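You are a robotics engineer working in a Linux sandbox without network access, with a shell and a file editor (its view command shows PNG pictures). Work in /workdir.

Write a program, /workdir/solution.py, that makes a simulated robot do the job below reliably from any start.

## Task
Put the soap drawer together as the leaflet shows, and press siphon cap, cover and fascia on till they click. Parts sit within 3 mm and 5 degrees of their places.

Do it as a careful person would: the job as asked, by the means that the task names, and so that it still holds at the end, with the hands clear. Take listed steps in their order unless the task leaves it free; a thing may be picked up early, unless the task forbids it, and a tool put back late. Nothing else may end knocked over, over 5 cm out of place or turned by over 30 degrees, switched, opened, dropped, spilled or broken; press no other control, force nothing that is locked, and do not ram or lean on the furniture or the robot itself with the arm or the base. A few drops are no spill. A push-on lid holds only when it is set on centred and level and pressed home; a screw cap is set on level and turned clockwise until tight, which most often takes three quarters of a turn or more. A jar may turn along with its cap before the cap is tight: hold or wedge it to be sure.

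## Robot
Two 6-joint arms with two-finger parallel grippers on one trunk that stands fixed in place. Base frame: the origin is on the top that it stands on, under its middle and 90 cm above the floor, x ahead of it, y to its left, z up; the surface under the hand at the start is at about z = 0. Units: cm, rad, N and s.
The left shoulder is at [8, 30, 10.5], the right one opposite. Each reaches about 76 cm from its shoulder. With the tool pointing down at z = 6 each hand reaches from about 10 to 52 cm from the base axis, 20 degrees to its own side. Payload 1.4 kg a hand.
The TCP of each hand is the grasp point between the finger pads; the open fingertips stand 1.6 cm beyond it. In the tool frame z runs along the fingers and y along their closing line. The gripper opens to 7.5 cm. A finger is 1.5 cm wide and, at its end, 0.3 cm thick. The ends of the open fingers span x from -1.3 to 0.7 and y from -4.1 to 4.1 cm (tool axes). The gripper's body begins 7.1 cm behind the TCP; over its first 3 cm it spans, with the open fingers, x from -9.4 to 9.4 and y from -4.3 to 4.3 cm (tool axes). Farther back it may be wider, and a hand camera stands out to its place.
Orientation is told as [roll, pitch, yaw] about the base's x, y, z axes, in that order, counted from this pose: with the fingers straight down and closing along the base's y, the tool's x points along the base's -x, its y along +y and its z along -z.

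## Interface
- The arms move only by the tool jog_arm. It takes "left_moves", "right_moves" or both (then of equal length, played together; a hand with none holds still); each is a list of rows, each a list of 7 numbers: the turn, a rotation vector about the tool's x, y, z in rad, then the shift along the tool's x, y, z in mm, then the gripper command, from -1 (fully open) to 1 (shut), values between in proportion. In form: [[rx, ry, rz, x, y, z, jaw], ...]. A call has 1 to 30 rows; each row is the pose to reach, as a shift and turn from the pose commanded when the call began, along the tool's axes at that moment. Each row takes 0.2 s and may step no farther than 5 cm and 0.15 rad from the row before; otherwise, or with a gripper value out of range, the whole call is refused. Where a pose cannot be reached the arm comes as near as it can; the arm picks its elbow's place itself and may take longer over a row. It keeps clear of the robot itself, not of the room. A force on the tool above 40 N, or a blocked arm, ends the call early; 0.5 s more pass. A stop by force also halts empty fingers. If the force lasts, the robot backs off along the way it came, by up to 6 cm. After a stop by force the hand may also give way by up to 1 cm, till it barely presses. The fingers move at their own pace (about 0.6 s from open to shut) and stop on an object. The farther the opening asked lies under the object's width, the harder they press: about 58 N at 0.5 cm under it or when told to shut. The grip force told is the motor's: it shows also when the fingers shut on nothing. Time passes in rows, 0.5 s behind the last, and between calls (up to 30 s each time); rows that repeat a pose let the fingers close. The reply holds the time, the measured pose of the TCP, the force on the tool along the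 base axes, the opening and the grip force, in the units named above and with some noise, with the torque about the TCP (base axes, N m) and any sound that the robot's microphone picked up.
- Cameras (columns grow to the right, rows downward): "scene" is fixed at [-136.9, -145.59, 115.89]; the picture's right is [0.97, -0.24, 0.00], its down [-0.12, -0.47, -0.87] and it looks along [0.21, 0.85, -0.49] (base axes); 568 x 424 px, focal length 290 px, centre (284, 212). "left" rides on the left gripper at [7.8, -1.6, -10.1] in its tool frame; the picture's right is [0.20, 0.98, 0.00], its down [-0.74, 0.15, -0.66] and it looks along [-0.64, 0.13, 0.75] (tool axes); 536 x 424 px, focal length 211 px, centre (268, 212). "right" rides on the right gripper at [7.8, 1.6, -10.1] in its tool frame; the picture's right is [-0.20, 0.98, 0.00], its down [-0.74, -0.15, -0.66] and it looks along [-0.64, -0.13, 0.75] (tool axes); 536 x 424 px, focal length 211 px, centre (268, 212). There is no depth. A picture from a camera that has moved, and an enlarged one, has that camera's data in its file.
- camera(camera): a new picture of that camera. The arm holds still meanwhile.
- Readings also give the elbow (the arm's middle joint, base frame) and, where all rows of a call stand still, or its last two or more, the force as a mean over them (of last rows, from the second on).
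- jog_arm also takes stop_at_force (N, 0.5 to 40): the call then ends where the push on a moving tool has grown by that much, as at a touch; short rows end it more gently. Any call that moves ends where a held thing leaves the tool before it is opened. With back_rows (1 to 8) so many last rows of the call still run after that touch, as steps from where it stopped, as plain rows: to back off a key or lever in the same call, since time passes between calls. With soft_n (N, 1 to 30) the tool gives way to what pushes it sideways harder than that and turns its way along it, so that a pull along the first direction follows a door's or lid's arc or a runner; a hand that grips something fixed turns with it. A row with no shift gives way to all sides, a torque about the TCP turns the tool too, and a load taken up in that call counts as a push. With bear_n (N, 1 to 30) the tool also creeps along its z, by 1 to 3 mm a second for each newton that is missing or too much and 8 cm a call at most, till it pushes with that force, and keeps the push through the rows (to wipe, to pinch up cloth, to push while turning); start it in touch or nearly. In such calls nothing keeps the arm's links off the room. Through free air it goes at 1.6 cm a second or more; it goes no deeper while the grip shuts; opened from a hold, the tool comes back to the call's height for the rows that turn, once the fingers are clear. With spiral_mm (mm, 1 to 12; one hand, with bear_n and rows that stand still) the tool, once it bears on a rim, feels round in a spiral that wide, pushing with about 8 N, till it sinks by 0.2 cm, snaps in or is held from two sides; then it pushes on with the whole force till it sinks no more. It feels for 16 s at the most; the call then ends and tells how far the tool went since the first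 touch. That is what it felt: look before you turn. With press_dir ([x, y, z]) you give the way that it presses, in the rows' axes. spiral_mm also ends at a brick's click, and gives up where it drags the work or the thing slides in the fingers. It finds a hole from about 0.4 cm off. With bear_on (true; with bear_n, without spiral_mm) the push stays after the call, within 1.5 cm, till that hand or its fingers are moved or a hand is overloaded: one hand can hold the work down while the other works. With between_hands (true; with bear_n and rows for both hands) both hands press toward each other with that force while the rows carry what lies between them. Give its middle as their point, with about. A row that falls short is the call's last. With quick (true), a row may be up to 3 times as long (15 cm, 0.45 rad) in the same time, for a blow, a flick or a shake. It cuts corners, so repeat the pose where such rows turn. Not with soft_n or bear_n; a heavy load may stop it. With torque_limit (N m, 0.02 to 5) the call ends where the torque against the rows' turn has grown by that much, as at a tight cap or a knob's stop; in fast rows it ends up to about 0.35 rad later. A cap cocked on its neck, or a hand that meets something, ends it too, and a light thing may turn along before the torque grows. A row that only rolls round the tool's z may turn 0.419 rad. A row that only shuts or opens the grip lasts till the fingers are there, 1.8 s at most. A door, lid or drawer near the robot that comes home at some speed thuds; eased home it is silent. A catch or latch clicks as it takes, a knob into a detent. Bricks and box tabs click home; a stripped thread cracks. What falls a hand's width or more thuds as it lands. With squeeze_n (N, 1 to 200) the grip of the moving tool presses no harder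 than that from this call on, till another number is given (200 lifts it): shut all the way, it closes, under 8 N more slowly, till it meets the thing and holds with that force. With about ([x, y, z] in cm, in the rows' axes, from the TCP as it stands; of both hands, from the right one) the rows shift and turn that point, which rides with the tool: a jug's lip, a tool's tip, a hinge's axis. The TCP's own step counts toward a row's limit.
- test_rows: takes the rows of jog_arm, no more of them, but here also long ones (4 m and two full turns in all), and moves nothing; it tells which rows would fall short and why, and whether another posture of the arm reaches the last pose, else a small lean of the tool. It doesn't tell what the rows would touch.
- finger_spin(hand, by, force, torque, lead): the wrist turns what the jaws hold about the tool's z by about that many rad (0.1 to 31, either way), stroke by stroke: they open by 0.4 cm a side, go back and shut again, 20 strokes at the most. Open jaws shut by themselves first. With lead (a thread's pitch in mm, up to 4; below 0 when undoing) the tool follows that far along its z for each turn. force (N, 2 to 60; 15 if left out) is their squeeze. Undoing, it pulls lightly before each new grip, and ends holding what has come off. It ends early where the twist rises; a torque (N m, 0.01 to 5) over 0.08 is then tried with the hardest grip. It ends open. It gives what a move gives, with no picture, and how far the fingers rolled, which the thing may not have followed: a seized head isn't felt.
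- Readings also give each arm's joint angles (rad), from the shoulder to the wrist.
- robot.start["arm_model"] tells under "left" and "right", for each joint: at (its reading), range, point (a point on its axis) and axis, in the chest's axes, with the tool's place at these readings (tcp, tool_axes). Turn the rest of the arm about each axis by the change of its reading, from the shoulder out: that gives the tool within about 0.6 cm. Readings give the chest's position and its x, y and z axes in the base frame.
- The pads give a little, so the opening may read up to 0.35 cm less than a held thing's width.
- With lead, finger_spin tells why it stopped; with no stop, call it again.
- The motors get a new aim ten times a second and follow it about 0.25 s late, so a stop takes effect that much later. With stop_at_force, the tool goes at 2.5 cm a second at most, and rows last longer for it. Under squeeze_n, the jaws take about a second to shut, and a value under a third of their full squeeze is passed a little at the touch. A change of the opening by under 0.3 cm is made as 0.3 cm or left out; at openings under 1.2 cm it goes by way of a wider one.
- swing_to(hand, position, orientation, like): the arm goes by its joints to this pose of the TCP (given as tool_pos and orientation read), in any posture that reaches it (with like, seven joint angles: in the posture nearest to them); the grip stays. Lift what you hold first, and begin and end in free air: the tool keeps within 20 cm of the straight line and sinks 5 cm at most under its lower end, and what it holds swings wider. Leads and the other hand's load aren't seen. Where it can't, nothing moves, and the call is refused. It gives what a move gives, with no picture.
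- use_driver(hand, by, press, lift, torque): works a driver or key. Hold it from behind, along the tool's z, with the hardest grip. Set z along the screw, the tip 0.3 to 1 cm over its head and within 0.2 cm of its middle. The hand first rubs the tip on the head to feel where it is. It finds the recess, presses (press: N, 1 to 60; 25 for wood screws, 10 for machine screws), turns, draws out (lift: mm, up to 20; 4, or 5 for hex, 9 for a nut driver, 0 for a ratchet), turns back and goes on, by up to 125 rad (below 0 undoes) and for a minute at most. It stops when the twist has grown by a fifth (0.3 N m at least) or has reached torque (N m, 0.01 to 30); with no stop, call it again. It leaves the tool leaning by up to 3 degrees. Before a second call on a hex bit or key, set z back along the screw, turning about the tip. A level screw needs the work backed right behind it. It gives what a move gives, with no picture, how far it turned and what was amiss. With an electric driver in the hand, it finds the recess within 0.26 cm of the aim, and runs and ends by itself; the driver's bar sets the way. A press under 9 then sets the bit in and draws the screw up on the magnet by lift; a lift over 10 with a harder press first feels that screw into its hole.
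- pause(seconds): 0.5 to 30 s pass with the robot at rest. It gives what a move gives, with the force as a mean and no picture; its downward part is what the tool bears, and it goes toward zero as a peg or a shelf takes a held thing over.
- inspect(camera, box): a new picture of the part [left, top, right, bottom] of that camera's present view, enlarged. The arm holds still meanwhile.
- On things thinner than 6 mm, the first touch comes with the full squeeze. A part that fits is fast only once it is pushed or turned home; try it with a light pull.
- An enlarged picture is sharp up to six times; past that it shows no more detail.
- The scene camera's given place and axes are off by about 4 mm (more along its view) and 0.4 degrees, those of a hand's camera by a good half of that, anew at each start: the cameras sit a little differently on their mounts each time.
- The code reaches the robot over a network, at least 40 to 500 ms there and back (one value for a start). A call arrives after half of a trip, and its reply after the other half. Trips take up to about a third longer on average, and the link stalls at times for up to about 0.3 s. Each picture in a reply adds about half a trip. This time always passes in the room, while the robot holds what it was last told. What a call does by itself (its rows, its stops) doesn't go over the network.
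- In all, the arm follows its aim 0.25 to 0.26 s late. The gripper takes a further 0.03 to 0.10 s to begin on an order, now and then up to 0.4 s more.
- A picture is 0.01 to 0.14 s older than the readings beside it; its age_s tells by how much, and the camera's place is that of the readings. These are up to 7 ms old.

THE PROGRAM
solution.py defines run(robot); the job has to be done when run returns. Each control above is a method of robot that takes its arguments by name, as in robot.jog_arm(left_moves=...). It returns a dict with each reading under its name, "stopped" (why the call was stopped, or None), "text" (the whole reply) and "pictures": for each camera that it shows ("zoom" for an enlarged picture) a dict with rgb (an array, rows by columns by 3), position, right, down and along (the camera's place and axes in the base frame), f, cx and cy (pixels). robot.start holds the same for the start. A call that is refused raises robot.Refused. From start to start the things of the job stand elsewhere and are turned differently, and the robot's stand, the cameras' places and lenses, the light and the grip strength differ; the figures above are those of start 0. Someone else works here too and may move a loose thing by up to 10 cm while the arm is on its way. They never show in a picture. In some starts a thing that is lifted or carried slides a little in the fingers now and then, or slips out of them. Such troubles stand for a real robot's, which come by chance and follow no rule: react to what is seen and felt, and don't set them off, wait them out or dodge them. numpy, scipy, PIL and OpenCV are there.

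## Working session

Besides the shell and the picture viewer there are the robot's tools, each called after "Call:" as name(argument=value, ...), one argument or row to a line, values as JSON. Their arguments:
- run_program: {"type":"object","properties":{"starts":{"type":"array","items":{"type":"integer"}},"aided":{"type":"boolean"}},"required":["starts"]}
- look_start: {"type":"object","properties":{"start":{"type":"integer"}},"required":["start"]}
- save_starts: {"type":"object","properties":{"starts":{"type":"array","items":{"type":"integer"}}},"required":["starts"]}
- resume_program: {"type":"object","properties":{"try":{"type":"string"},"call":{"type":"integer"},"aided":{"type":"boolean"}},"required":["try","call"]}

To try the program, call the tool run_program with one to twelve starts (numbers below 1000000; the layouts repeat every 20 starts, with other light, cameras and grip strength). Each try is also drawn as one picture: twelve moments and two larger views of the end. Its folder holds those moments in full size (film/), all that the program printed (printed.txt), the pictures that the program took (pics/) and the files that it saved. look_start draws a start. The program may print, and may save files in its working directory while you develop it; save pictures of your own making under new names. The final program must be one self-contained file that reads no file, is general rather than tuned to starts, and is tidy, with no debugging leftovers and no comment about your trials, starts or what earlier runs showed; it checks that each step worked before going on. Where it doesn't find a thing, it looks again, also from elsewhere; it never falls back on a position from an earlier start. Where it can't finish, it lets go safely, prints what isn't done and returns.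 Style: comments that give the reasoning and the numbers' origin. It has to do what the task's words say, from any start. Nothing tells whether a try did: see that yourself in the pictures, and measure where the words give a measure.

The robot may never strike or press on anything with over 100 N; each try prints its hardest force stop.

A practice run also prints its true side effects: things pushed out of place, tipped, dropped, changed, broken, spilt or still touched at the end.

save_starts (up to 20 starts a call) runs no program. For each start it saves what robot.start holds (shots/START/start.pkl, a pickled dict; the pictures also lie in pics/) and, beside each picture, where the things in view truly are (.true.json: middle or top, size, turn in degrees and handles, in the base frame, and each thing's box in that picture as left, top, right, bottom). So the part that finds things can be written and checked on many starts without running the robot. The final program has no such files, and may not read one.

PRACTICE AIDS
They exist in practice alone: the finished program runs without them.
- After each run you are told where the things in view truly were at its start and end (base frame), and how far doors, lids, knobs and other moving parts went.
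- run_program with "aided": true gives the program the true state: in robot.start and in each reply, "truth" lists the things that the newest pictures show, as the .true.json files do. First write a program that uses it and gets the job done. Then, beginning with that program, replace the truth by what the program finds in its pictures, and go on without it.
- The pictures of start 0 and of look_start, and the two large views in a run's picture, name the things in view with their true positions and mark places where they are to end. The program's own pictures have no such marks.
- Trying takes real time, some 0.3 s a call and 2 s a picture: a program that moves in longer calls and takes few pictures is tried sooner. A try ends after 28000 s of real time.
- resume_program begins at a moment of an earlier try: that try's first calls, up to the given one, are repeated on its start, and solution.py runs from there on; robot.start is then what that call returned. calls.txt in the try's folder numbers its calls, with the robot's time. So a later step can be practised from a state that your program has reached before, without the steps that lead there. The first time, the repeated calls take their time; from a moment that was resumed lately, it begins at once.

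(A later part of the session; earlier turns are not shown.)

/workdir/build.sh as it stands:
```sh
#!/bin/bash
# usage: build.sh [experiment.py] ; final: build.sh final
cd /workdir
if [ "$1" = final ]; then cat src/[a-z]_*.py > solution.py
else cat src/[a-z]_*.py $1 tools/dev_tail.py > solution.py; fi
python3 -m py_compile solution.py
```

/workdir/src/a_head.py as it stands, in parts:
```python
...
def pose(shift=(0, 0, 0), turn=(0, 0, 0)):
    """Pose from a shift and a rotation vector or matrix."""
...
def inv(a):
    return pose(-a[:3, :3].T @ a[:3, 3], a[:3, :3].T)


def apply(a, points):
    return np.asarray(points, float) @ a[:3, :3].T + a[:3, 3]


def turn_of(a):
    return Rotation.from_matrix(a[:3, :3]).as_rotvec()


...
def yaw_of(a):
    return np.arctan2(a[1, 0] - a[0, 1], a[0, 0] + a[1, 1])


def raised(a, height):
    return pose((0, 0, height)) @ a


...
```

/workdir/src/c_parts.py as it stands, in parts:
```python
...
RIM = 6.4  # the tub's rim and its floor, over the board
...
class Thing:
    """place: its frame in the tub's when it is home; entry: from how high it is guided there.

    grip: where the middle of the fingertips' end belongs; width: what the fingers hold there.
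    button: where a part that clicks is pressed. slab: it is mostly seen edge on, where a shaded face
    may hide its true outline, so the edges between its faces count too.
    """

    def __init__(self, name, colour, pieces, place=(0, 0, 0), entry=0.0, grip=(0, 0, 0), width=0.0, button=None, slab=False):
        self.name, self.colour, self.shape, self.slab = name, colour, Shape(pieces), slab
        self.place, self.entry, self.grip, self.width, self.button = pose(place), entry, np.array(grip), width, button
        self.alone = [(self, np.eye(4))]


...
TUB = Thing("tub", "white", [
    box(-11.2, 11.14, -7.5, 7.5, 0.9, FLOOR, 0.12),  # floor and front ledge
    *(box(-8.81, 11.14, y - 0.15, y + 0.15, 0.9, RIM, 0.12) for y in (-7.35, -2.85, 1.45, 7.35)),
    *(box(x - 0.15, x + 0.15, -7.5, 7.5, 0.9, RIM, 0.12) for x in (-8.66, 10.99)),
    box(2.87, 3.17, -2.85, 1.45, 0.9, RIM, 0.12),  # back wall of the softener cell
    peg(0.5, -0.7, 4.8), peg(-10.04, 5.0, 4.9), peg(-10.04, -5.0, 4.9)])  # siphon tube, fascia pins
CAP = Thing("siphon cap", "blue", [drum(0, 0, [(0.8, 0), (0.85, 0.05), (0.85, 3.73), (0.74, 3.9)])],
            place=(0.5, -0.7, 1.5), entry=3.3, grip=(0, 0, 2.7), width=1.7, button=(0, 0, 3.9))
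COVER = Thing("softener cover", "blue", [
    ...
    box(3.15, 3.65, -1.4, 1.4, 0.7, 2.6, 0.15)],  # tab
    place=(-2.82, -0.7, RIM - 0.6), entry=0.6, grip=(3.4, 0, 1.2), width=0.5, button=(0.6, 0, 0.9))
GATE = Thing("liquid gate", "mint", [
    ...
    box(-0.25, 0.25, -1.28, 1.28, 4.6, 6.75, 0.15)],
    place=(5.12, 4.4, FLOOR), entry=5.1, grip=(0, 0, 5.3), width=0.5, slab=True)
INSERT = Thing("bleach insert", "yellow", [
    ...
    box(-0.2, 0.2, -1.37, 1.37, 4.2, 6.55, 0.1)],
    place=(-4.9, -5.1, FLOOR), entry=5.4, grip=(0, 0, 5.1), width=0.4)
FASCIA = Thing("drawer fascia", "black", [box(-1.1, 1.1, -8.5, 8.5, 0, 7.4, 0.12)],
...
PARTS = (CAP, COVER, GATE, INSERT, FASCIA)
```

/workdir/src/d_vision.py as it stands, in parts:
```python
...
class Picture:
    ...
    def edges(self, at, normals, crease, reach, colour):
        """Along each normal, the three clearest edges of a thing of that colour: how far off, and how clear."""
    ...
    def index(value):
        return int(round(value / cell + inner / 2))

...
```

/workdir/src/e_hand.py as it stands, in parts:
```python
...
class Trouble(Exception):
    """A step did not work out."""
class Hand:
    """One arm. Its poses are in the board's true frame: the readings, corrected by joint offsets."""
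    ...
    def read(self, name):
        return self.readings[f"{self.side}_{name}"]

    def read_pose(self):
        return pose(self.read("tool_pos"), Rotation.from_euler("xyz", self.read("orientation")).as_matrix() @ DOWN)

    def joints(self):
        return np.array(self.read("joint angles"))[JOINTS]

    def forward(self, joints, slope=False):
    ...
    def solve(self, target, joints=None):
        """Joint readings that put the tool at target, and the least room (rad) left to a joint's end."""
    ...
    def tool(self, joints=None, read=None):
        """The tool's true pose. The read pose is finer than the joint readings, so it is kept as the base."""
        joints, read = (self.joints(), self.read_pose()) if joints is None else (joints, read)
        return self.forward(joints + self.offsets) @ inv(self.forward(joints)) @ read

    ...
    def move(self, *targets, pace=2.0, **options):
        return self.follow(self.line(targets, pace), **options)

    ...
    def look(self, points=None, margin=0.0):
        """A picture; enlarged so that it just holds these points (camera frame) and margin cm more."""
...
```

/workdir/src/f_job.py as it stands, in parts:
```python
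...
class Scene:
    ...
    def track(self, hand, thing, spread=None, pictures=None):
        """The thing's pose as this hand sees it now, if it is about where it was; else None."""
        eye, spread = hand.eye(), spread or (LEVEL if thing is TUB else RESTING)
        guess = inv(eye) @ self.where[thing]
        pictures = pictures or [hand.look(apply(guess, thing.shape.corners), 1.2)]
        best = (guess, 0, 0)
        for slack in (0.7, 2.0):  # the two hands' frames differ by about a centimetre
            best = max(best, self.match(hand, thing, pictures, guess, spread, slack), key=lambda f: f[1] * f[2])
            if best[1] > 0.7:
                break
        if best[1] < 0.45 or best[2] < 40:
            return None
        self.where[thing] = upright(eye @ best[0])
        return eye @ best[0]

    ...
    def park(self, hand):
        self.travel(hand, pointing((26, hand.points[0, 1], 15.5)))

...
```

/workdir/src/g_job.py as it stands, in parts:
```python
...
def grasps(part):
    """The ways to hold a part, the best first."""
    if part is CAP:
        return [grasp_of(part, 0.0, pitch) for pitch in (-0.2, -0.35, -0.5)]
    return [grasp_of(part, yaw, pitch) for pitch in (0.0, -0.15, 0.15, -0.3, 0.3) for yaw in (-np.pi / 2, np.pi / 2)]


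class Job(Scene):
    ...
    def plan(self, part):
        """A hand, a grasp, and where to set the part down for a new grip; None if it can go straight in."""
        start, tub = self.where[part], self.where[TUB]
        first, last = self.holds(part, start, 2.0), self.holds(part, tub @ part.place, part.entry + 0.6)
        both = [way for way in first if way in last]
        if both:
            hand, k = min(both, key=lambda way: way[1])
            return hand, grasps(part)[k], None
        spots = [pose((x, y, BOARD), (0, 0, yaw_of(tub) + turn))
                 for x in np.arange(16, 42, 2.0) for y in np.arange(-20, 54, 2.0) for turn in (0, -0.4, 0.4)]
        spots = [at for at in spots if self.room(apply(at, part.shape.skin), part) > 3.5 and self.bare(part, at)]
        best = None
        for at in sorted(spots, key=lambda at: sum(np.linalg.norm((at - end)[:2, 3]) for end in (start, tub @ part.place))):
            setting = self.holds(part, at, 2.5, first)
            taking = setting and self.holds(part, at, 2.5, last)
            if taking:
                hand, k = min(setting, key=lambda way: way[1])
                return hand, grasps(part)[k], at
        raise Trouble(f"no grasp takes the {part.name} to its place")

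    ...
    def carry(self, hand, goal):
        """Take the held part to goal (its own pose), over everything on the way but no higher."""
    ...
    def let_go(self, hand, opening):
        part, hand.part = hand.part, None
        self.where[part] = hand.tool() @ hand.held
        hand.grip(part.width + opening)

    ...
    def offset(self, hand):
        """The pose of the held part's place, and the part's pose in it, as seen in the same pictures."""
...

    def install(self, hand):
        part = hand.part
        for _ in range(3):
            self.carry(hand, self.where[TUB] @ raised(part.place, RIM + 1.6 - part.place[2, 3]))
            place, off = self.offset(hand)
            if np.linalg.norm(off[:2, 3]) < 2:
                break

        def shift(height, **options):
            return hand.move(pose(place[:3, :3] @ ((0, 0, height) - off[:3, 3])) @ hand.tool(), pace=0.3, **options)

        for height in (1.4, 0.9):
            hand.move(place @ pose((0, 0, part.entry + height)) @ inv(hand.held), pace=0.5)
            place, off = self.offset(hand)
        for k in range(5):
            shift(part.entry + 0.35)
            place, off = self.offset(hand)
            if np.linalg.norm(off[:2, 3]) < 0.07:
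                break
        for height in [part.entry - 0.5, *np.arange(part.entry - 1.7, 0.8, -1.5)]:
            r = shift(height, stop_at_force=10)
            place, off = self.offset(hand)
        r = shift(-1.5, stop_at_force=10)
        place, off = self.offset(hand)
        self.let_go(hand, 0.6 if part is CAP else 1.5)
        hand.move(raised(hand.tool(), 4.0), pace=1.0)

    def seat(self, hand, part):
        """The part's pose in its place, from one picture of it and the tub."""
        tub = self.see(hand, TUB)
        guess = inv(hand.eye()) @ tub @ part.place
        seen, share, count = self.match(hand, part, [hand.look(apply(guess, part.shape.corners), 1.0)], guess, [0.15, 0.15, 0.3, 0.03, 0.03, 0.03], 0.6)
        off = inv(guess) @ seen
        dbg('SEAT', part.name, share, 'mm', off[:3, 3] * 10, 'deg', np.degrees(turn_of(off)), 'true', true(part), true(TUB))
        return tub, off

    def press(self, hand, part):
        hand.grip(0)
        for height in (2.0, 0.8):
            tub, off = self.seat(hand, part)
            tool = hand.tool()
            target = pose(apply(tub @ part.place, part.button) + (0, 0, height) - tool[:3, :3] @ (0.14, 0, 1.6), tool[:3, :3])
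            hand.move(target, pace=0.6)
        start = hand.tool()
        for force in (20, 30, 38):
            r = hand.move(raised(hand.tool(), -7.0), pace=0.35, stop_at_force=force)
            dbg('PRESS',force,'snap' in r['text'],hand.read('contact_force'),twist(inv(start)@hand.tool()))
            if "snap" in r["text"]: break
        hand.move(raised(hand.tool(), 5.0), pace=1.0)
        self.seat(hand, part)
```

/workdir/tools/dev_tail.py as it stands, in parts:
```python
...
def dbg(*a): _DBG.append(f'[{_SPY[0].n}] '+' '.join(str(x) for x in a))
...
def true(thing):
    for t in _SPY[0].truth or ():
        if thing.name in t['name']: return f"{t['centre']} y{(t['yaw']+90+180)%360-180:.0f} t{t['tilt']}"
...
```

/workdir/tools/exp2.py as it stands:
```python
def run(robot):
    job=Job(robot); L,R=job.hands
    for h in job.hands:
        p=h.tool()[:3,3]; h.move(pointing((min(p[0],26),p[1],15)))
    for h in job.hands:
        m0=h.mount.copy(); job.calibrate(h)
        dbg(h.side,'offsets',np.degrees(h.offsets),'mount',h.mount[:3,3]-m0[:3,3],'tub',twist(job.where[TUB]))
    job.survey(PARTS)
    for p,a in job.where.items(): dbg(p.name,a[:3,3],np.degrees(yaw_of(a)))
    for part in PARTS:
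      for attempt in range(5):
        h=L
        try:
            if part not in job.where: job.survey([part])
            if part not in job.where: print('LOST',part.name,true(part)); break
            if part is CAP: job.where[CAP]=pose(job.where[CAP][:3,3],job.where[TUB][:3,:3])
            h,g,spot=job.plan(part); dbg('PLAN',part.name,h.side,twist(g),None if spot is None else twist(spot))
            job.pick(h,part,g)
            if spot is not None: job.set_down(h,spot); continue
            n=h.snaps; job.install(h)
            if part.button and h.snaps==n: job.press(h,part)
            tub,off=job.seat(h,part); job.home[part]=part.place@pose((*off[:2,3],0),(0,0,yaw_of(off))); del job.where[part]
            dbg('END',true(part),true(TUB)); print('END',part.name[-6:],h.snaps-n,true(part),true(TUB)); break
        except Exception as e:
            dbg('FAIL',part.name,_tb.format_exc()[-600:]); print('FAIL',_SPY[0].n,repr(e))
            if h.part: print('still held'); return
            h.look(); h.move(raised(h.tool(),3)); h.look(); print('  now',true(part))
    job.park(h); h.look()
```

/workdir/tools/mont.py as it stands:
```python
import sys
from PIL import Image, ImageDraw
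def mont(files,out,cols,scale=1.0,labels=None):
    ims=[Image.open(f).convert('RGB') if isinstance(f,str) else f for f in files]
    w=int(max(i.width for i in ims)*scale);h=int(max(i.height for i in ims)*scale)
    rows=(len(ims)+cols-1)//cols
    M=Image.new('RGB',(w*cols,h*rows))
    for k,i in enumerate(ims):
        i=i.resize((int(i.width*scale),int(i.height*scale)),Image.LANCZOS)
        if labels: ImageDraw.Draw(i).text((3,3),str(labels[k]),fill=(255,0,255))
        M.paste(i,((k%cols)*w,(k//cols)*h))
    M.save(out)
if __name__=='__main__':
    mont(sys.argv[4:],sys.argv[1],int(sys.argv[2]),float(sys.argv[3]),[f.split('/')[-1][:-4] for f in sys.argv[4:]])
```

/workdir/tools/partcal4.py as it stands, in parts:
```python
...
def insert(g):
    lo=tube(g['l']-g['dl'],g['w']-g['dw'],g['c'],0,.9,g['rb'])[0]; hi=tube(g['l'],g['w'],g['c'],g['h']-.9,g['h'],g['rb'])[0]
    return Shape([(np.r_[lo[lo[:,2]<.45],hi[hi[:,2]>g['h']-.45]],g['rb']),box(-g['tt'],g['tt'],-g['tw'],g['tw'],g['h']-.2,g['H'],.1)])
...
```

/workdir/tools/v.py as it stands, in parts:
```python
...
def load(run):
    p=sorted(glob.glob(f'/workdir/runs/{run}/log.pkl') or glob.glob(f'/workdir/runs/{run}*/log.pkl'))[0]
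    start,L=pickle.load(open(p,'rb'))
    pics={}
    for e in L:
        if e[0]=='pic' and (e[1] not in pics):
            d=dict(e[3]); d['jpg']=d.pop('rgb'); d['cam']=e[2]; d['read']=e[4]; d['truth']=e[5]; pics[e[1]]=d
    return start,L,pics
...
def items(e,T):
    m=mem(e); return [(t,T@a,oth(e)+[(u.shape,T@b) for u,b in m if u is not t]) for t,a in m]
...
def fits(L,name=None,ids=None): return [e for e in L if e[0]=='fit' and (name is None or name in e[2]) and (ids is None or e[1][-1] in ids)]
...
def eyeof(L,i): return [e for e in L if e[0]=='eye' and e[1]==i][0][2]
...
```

View /workdir/view/a.png

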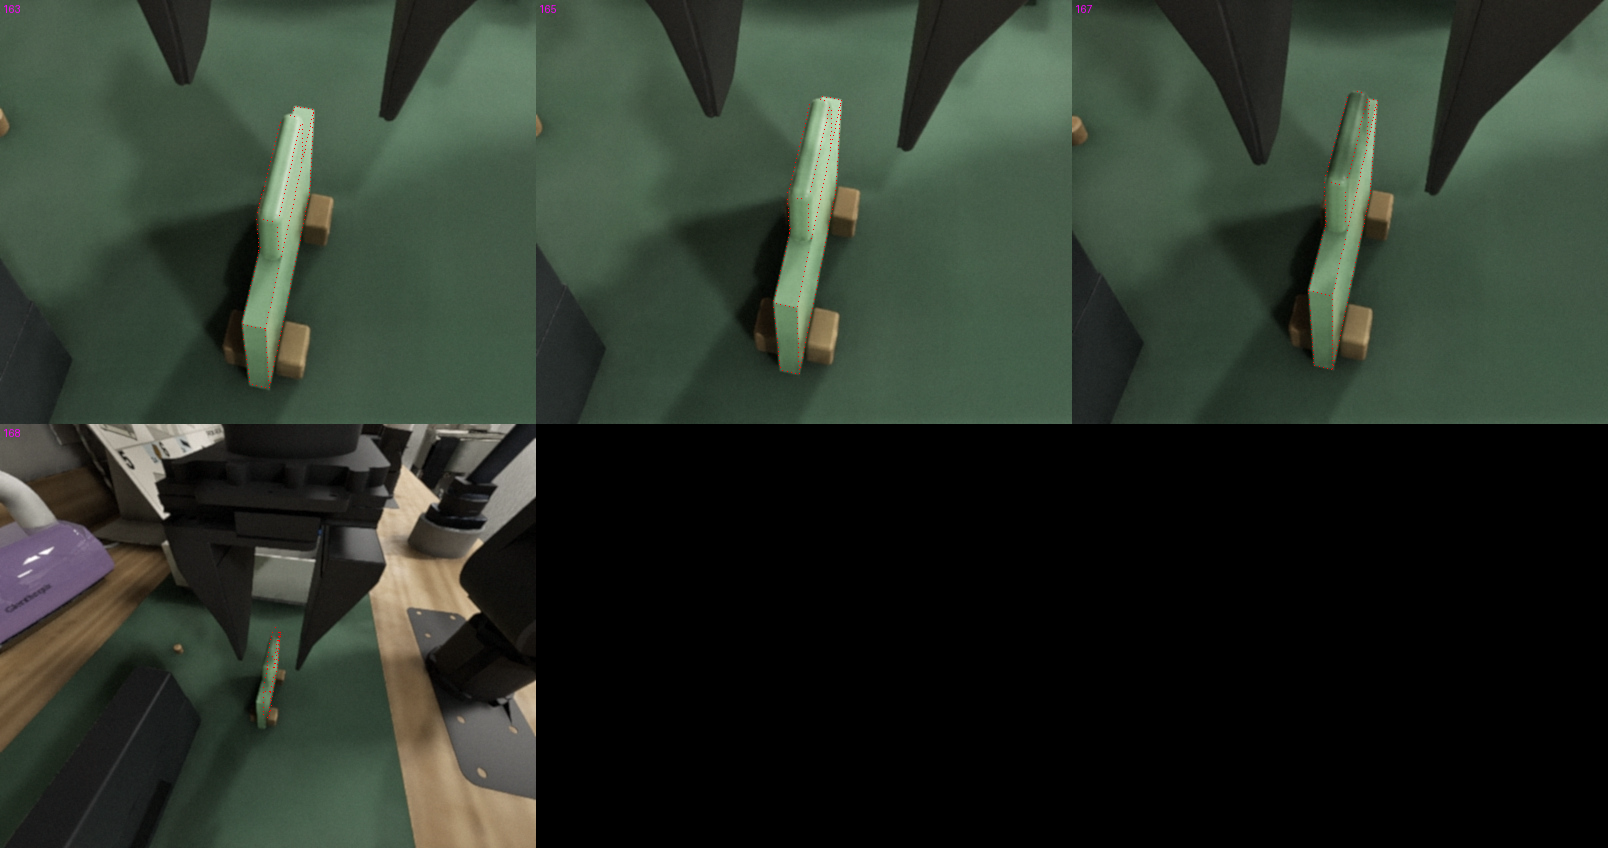

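```bash
cd /workdir && python3 - <<'E'
import sys; sys.path.insert(0,'tools')
from v import *
for run in ('014_start3','014_start2','014_start4'):
    start,L,pics=load(run)
    print(run)
    for e in fits(L,'fascia'):
        i=e[1][0]
        if e[6]!=0.3: continue
        t=[t for t in pics[i]['truth'] if 'fascia' in t['name']][0]
        W=eyeof(L,i)@e[9][0]
        tb=[f for f in fits(L,'tub') if f[1][0]==i]
        print(i,t['centre'],t['tilt'],t['foot_top_z'],'tilt x from extent %.1f'%np.degrees((t['foot_top_z'][1]-t['foot_top_z'][0]-7.4)/16.8),'| est',np.degrees(turn_of(W)).round(1),'share %.2f'%e[9][1],e[9][2],'| tub',*[(np.degrees(turn_of(eyeof(L,i)@f[9][0])).round(1),round(f[9][1],2)) for f in tb[:1]])
E
python3 tools/v.py 014_start3 3 1.0 292 294 308 309 314 315
```

```text
014_start3
294 [30.4, 48.4, 4.6] 3 [0.9, 8.4] tilt x from extent 0.3 | est [0.5 5.1 0.5] share 0.26 95 | tub
296 [30.5, 48.5, 6.0] 3 [2.2, 9.8] tilt x from extent 0.7 | est [0.1 5.4 0.5] share 0.70 98 | tub
299 [18.1, 16.5, 13.0] 1 [9.2, 16.9] tilt x from extent 1.0 | est [ 0.5 -0.8 -0.6] share 0.85 94 | tub (array([-1.2,  0.1,  0. ]), np.float64(0.83))
302 [18.6, 17.1, 12.6] 1 [8.7, 16.4] tilt x from extent 1.0 | est [-0.8  1.1 -0. ] share 0.73 82 | tub (array([-1.6, -0.2, -0. ]), np.float64(0.65))
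305 [18.5, 17.1, 12.0] 2 [8.1, 16.0] tilt x from extent 1.7 | est [-1.6  0.1  0.3] share 0.74 83 | tub (array([-1.5, -0.3,  0. ]), np.float64(0.58))
308 [18.5, 17.1, 11.6] 2 [7.6, 15.5] tilt x from extent 1.7 | est [-1.5  0.2  0.3] share 0.71 80 | tub (array([-1.4, -0.2, -0.2]), np.float64(0.49))
311 [18.5, 17.0, 10.7] 2 [6.8, 14.7] tilt x from extent 1.7 | est [-1.8  0.2  0.1] share 0.71 81 | tub (array([-1.4,  0.5, -0.3]), np.float64(0.71))
314 [18.5, 16.7, 9.7] 3 [5.6, 13.9] tilt x from extent 3.1 | est [-2.7  0.4  0.2] share 0.81 79 | tub (array([-1.3,  0.6,  0.1]), np.float64(0.76))
317 [18.4, 16.7, 9.7] 3 [5.7, 13.8] tilt x from extent 2.4 | est [-2.9  0.2  0.1] share 0.78 88 | tub (array([-1.5,  0.2, -0.2]), np.float64(0.5))
320 [18.3, 16.7, 9.7] 2 [5.7, 13.6] tilt x from extent 1.7 | est [-2.3  0.1  0.1] share 0.78 88 | tub (array([-1.3,  0.4, -0.2]), np.float64(0.54))
014_start2
298 [36.4, 47.5, 4.6] 1 [0.9, 8.3] tilt x from extent 0.0 | est [ 0.6 -0.5 -0.7] share 0.91 113 | tub
300 [36.5, 47.4, 6.2] 1 [2.4, 9.9] tilt x from extent 0.3 | est [ 0.4  0.1 -0.6] share 0.94 114 | tub
303 [24.0, 16.2, 12.3] 1 [8.5, 16.2] tilt x from extent 1.0 | est [ 1.  -0.1 -0.2] share 0.88 109 | tub (array([-0.1,  0.2, -0.6]), np.float64(0.76))
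306 [24.1, 15.9, 12.3] 0 [8.6, 16.1] tilt x from extent 0.3 | est [ 0.   0.  -0.7] share 0.87 105 | tub (array([-0.2,  0.1, -0.4]), np.float64(0.78))
309 [24.2, 16.0, 12.1] 0 [8.4, 15.8] tilt x from extent 0.0 | est [-0.1  0.3 -0.2] share 0.88 107 | tub (array([-0.2,  0.3, -0.4]), np.float64(0.77))
312 [24.1, 16.2, 11.3] 0 [7.6, 15.1] tilt x from extent 0.3 | est [-0.3  0.1 -0.3] share 0.87 105 | tub (array([-0.2,  0.2, -0.5]), np.float64(0.77))
315 [24.1, 16.2, 11.3] 0 [7.6, 15.1] tilt x from extent 0.3 | est [-0.2  0.3 -0.5] share 0.88 108 | tub (array([-0.1,  0.3, -0.6]), np.float64(0.78))
318 [24.1, 16.2, 11.4] 0 [7.6, 15.1] tilt x from extent 0.3 | est [-0.3  0.2 -0.3] share 0.89 108 | tub (array([-0.1,  0.2, -0.7]), np.float64(0.76))
321 [24.2, 16.1, 11.5] 0 [7.7, 15.2] tilt x from extent 0.3 | est [-0.5 -0.1 -0.3] share 0.87 103 | tub (array([-0.1,  0.2, -0.6]), np.float64(0.78))
324 [24.2, 16.1, 11.4] 0 [7.7, 15.2] tilt x from extent 0.3 | est [-0.4 -0.1 -0.2] share 0.86 105 | tub (array([-0.1,  0.2, -0.6]), np.float64(0.77))
327 [24.2, 16.1, 10.7] 0 [7.0, 14.5] tilt x from extent 0.3 | est [-0.5  0.  -0.2] share 0.87 105 | tub (array([-0.1,  0.2, -0.6]), np.float64(0.75))
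330 [24.1, 16.1, 9.2] 0 [5.4, 12.9] tilt x from extent 0.3 | est [-0.4  0.  -0.2] share 0.78 96 | tub (array([-0.2,  0.2, -0.6]), np.float64(0.82))
333 [24.0, 16.2, 7.8] 0 [4.1, 11.6] tilt x from extent 0.3 | est [-0.6 -0.1 -0.2] share 0.77 95 | tub (array([-0.1,  0.2, -0.6]), np.float64(0.72))
336 [24.0, 16.2, 6.8] 0 [3.1, 10.6] tilt x from extent 0.3 | est [-0.3  0.1  0. ] share 0.78 96 | tub (array([ 0.1,  0.3, -0.4]), np.float64(0.69))
014_start4
251 [36.5, 47.5, 4.6] 0 [0.9, 8.3] tilt x from extent 0.0 | est [ 0.5  0.4 -0.2] share 0.90 111 | tub
253 [36.3, 47.4, 5.8] 0 [2.1, 9.6] tilt x from extent 0.3 | est [ 0.1  1.2 -0.2] share 0.91 112 | tub
255 [32.4, 29.3, 6.7] 0 [2.9, 10.4] tilt x from extent 0.3 | est [  0.5   0.4 -27.2] share 0.90 110 | tub
270 [32.6, 29.3, 4.6] 1 [0.9, 8.3] tilt x from extent 0.0 | est [  0.4  -0.3 -26.9] share 0.58 135 | tub
272 [32.5, 29.3, 6.1] 0 [2.4, 9.8] tilt x from extent 0.0 | est [  0.3   0.4 -26.9] share 0.59 134 | tub
275 [22.5, 9.8, 12.4] 1 [8.6, 16.2] tilt x from extent 0.7 | est [-0.1  0.7 -4.8] share 0.61 108 | tub (array([-0.8,  0.6, -3.1]), np.float64(0.54))
278 [23.0, 10.3, 12.5] 1 [8.7, 16.3] tilt x from extent 0.7 | est [ 0.   0.2 -3.1] share 0.77 129 | tub (array([ 0.1,  0.5, -3.1]), np.float64(0.75))
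281 [22.9, 10.5, 12.0] 1 [8.2, 15.9] tilt x from extent 1.0 | est [ 0.1  0.5 -3. ] share 0.68 117 | tub (array([ 0. ,  0.7, -3. ]), np.float64(0.77))
284 [23.0, 10.6, 11.5] 1 [7.7, 15.3] tilt x from extent 0.7 | est [-0.1  0.2 -2.9] share 0.75 126 | tub (array([ 0. ,  0.6, -3. ]), np.float64(0.77))
287 [23.0, 10.6, 10.5] 1 [6.6, 14.3] tilt x from extent 1.0 | est [ 0.1  0.3 -3. ] share 0.75 125 | tub (array([ 0. ,  0.5, -3. ]), np.float64(0.74))
290 [23.0, 10.6, 9.3] 1 [5.5, 13.1] tilt x from extent 0.7 | est [ 0.1  0.4 -3.1] share 0.77 128 | tub (array([-0. ,  0.7, -3.1]), np.float64(0.73))
293 [23.0, 10.6, 7.9] 1 [4.1, 11.7] tilt x from extent 0.7 | est [-0.   0.4 -3. ] share 0.64 108 | tub (array([ 0. ,  0.7, -3.1]), np.float64(0.73))
296 [22.9, 10.6, 6.3] 1 [2.5, 10.1] tilt x from extent 0.7 | est [-0.1  0.9 -3. ] share 0.68 123 | tub (array([-0.1,  0.7, -3.2]), np.float64(0.7))
[292, 294, 308, 309, 314, 315]
```

View /workdir/view/a.png

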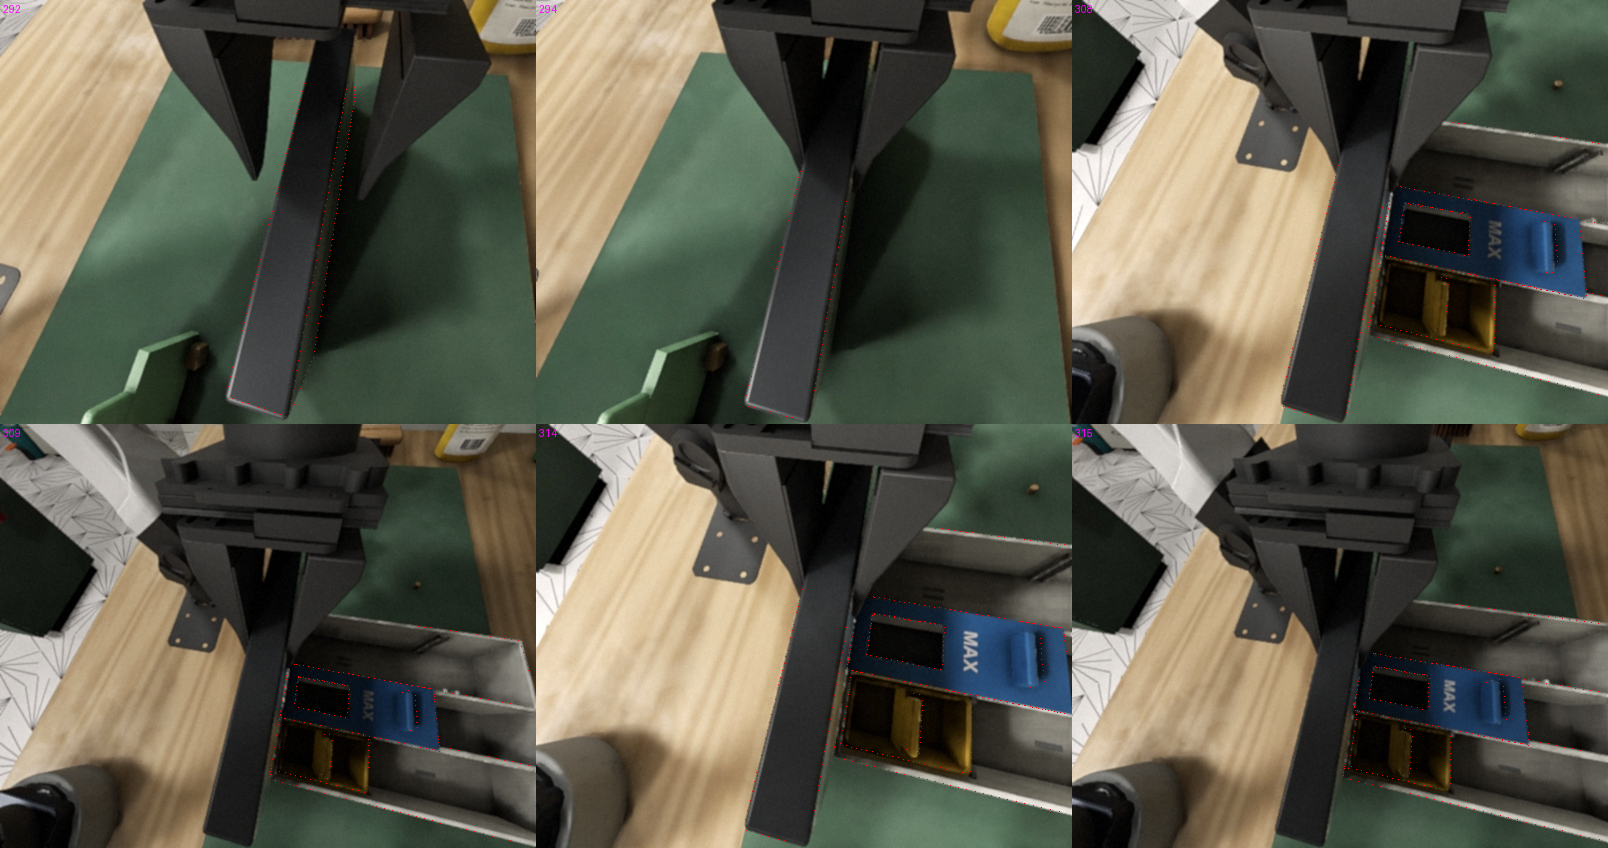

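```bash
cd /workdir && python3 - <<'E'
import sys; sys.path.insert(0,'tools')
from v import *
start,L,pics=load('014_start3')
last=None
for i,d in pics.items():
    t=[t for t in d['truth'] or () if t['name']=='starch spray bottle']
    if t and (t[0]['yaw'],t[0]['centre'])!=last: last=t[0]['yaw'],t[0]['centre']; print(i,d['cam'],t[0])
    if t: seen=i
for e in L:
    if e[0]=='call' and 281<e[1]<300: print(e[1],list(e[3])[0],e[4]['left_tool_pos'],e[4]['left_orientation'],e[4]['left_contact_force'],e[4]['left_joint angles'])
# joint lag analysis
class R: pass
for run in ('014_start2','014_start3','014_start4'):
    start,L,pics=load(run)
    r=R(); r.start=start; rd=dict(start); h=Hand(r,'left',rd)
    cmd=h.read_pose(); q=h.joints(); c=q.copy(); rows=[]
    for e in L:
        if e[0]!='call' or 'left_moves' not in e[3]: continue
        row=np.array(e[3]['left_moves'][-1]); cmd=cmd@pose(row[3:6]/10,row[:3]); rd.update(e[4]); q1=h.joints()
        if e[4]['stopped']: break
        tgt=h.forward(q1)@inv(h.read_pose())@cmd
        c1,_=h.solve(tgt,q1.copy())
        rows.append(np.r_[q1-q,c1-q1,c1-c]); q=q1; c=c1
    rows=np.degrees(np.array(rows)); print(run,len(rows))
    for j in range(6):
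        up=rows[rows[:,j]>0.3,6+j]; dn=rows[rows[:,j]<-0.3,6+j]
        print(' joint',j,'lag moving up %.2f±%.2f  down %.2f±%.2f'%(up.mean(),up.std(),dn.mean(),dn.std()),len(up),len(dn))
E
```

```text
3 left {'name': 'starch spray bottle', 'centre': [43.9, 66.0, 11.6], 'size': [8.2, 5.0, 23.2], 'yaw': -170.0, 'tilt': 0, 'foot_top_z': [0.0, 23.2]}
292 left {'name': 'starch spray bottle', 'centre': [44.0, 66.1, 11.6], 'size': [8.2, 5.0, 23.2], 'yaw': -171.0, 'tilt': 1, 'foot_top_z': [0.0, 23.3]}
294 left {'name': 'starch spray bottle', 'centre': [44.0, 66.2, 11.6], 'size': [8.2, 5.0, 23.2], 'yaw': -171.0, 'tilt': 1, 'foot_top_z': [0.0, 23.3]}
296 left {'name': 'starch spray bottle', 'centre': [43.9, 66.1, 11.6], 'size': [8.2, 5.0, 23.2], 'yaw': -172.0, 'tilt': 0, 'foot_top_z': [0.0, 23.2]}
283 left_moves [23.41, 11.26, 12.95] [0.024, -0.325, -1.508] [0.3, -0.6, 0.9] [0.805, -0.18, 0.0, 1.962, 1.093, 1.382, -0.674]
284 left_moves [30.69, 49.44, 13.92] [-0.096, 0.183, 1.601] [-1.5, -2.1, -1.2] [-0.862, 0.328, 0.0, 1.431, 1.452, 1.377, 0.74]
285 left_moves [30.7, 49.26, 11.59] [-0.007, 0.255, 1.627] [-1.1, -0.6, -0.3] [-0.853, 0.422, 0.0, 1.417, 1.48, 1.389, 0.757]
287 left_moves [30.27, 49.51, 9.91] [0.026, 0.26, 1.639] [1.4, 0.5, 0.7] [-0.86, 0.447, 0.0, 1.454, 1.447, 1.408, 0.757]
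289 left_moves [29.96, 49.87, 7.76] [0.068, 0.242, 1.65] [-0.4, -0.8, 0.7] [-0.857, 0.473, 0.0, 1.496, 1.393, 1.447, 0.77]
291 left_moves [30.04, 49.71, 7.01] [0.093, 0.247, 1.656] [-0.4, -0.4, -0.1] [-0.846, 0.492, 0.0, 1.501, 1.388, 1.457, 0.784]
293 left_moves [30.12, 49.73, 6.91] [0.091, 0.246, 1.658] [-0.1, -0.5, 0.6] [-0.846, 0.494, 0.0, 1.503, 1.382, 1.457, 0.787]
295 left_moves [30.19, 49.77, 8.27] [0.096, 0.251, 1.66] [0.4, -0.4, -0.9] [-0.846, 0.494, 0.0, 1.45, 1.44, 1.456, 0.787]
297 left_moves [20.59, 22.62, 15.77] [-0.025, 0.284, 1.611] [0.9, 1.1, 0.0] [-0.108, -0.513, 0.0, 2.149, 1.501, 1.285, 1.508]
298 left_moves [18.54, 17.04, 15.83] [-0.021, 0.281, 1.615] [-1.2, -2.1, -1.3] [0.335, -0.604, 0.0, 2.189, 1.431, 1.318, 1.969]
014_start2 25
 joint 0 lag moving up 0.04±0.13  down -0.18±0.26 7 7
 joint 1 lag moving up 0.26±0.17  down -0.20±0.41 9 8
 joint 2 lag moving up 0.14±0.38  down -0.05±0.31 13 9
 joint 3 lag moving up 0.09±0.20  down -0.34±0.21 8 14
 joint 4 lag moving up 0.29±0.10  down -0.12±0.17 5 2
 joint 5 lag moving up -0.05±0.20  down -0.10±0.06 9 3
014_start3 24
 joint 0 lag moving up 0.13±0.18  down -0.12±0.17 4 8
 joint 1 lag moving up 0.18±0.25  down -0.12±0.34 8 8
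 joint 2 lag moving up 0.22±0.34  down -0.34±0.39 14 8
 joint 3 lag moving up 0.25±0.24  down -0.31±0.35 7 13
 joint 4 lag moving up 0.14±0.16  down -0.13±0.05 3 3
 joint 5 lag moving up 0.12±0.20  down -0.13±0.17 7 6
014_start4 24
 joint 0 lag moving up 0.24±0.07  down -0.13±0.18 4 7
 joint 1 lag moving up 0.17±0.12  down -0.19±0.32 7 9
 joint 2 lag moving up 0.21±0.30  down -0.26±0.32 14 8
 joint 3 lag moving up 0.07±0.21  down -0.18±0.21 5 14
 joint 4 lag moving up 0.14±0.24  down -0.15±0.08 4 6
 joint 5 lag moving up 0.28±0.20  down -0.05±0.10 8 6
```

```bash
cd /workdir && python3 - <<'E'
s=open('src/c_parts.py').read()
s=s.replace("entry: from how high it is guided there.","edges: the heights over that at which it meets a guide.")
s=s.replace("entry=0.0,","edges=(),").replace("self.place, self.entry,","self.place, self.edges,").replace("pose(place), entry,","pose(place), edges,")
s=s.replace("entry=3.3","edges=[3.3]").replace("entry=0.6","edges=[0.6]").replace("entry=5.1, grip=(0, 0, 5.3)","edges=[5.1], grip=(0, 0, 5.3)").replace("entry=5.4","edges=[5.1]").replace("entry=5.1","edges=[5.1, 3.6]")
open('src/c_parts.py','w').write(s)
s=open('src/f_job.py').read()
s=s.replace("if best[1] < 0.45 or best[2] < 40:","if best[1] < (0.25 if thing.slab else 0.4) or best[2] < 40:")
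open('src/f_job.py','w').write(s)
s=open('src/g_job.py').read()
s=s.replace("part.entry + 0.6","part.edges[0] + 0.6")
s=s.replace("(0.0, -0.15, 0.15, -0.3, 0.3)","(0.0, -0.15, 0.15)")
s=s.replace('''            if part is CAP:
                at = at @ pose(turn=(0, 0, yaw_of(planned) - yaw_of(at)))
''','''            turn = (planned if part is CAP else self.where[part])[:3, :3]
            at = pose(apply(at, part.grip) - turn @ part.grip, turn)
''')
a=s.index('    def install('); b=s.index('    def seat(')
s=s[:a]+'''    def lower(self, hand, aim):
        """Guide the held part down into its place, aim cm beside it; returns how high it comes to rest."""
        part = hand.part
        place, off = self.offset(hand)

        def shift(height, **options):
            now = inv(place) @ hand.tool() @ hand.held
            return hand.move(pose(place[:3, :3] @ ((*aim, height) - now[:3, 3])) @ hand.tool(), pace=0.3, **options)

        for height in (1.4, 0.9):
            hand.move(place @ pose((*aim, part.edges[0] + height)) @ inv(hand.held), pace=0.5)
            place, off = self.offset(hand)
        for edge in part.edges:
            for _ in range(5):
                shift(edge + 0.4)
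                place, off = self.offset(hand)
                if np.linalg.norm(off[:2, 3] - aim) < 0.08:
                    break
            # The joints stick and slip by a millimetre or two in a long move, so the edge is passed in short ones.
            for depth in (-0.1, 0.15, 0.4):
                shift(edge - depth)
            place, off = self.offset(hand)
            if off[2, 3] > edge - 0.1:
                break
        for _ in range(8):
            before = off[2, 3]
            stopped = shift(before - 1.8, stop_at_force=8)["stopped"]
            place, off = self.offset(hand)
            if before - off[2, 3] < 0.2 or stopped and off[2, 3] < 0.45:
                break
        return off[2, 3]

    def install(self, hand):
        part = hand.part
        for _ in range(3):
            self.carry(hand, self.where[TUB] @ raised(part.place, RIM + 1.6 - part.place[2, 3]))
            if np.linalg.norm(self.offset(hand)[1][:2, 3]) < 2:
                break
        for aim in ((0, 0), (0, 0), (-0.15, 0), (0.15, 0), (0, 0.15), (0, -0.15)):
            height = self.lower(hand, aim)
            if height < max(0.55, part.edges[-1] - 1.5):
                break
            dbg('BLOCKED',part.name,height)
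            hand.move(raised(hand.tool(), part.edges[0] + 1.8 - height), pace=0.5)
        else:
            raise Trouble(f"the {part.name} does not go in")
        self.let_go(hand, 0.6 if part is CAP else 1.5)
        hand.move(raised(hand.tool(), 4.0), pace=1.0)

'''+s[b:]
s=s.replace("for force in (20, 30, 38):","for force in (18, 26, 33):")
open('src/g_job.py','w').write(s)
s=open('tools/exp2.py').read()
s=s.replace("print('END',part.name[-6:],h.snaps-n,true(part),true(TUB)); break","res.append(f'{part.name.split()[-1]} {h.snaps-n}'); break")
s=s.replace("    for part in PARTS:\n","    res=[]\n    for part in PARTS:\n")
s=s.replace("h.look(); h.move(raised(h.tool(),3)); h.look(); print('  now',true(part))","h.look(); h.move(raised(h.tool(),3)); h.look(); print('  now',true(part),'tool',h.tool()[:3,3])\n            if 'slipped' in repr(e): break")
s=s.replace("    job.park(h); h.look()","    job.park(h); h.look(); print(*res,'| slid',sum('SLID' in l for l in _DBG),'blocked',sum('BLOCKED' in l for l in _DBG))")
open('tools/exp2.py','w').write(s)
E
./build.sh tools/exp2.py
```

```text
(no output)
```

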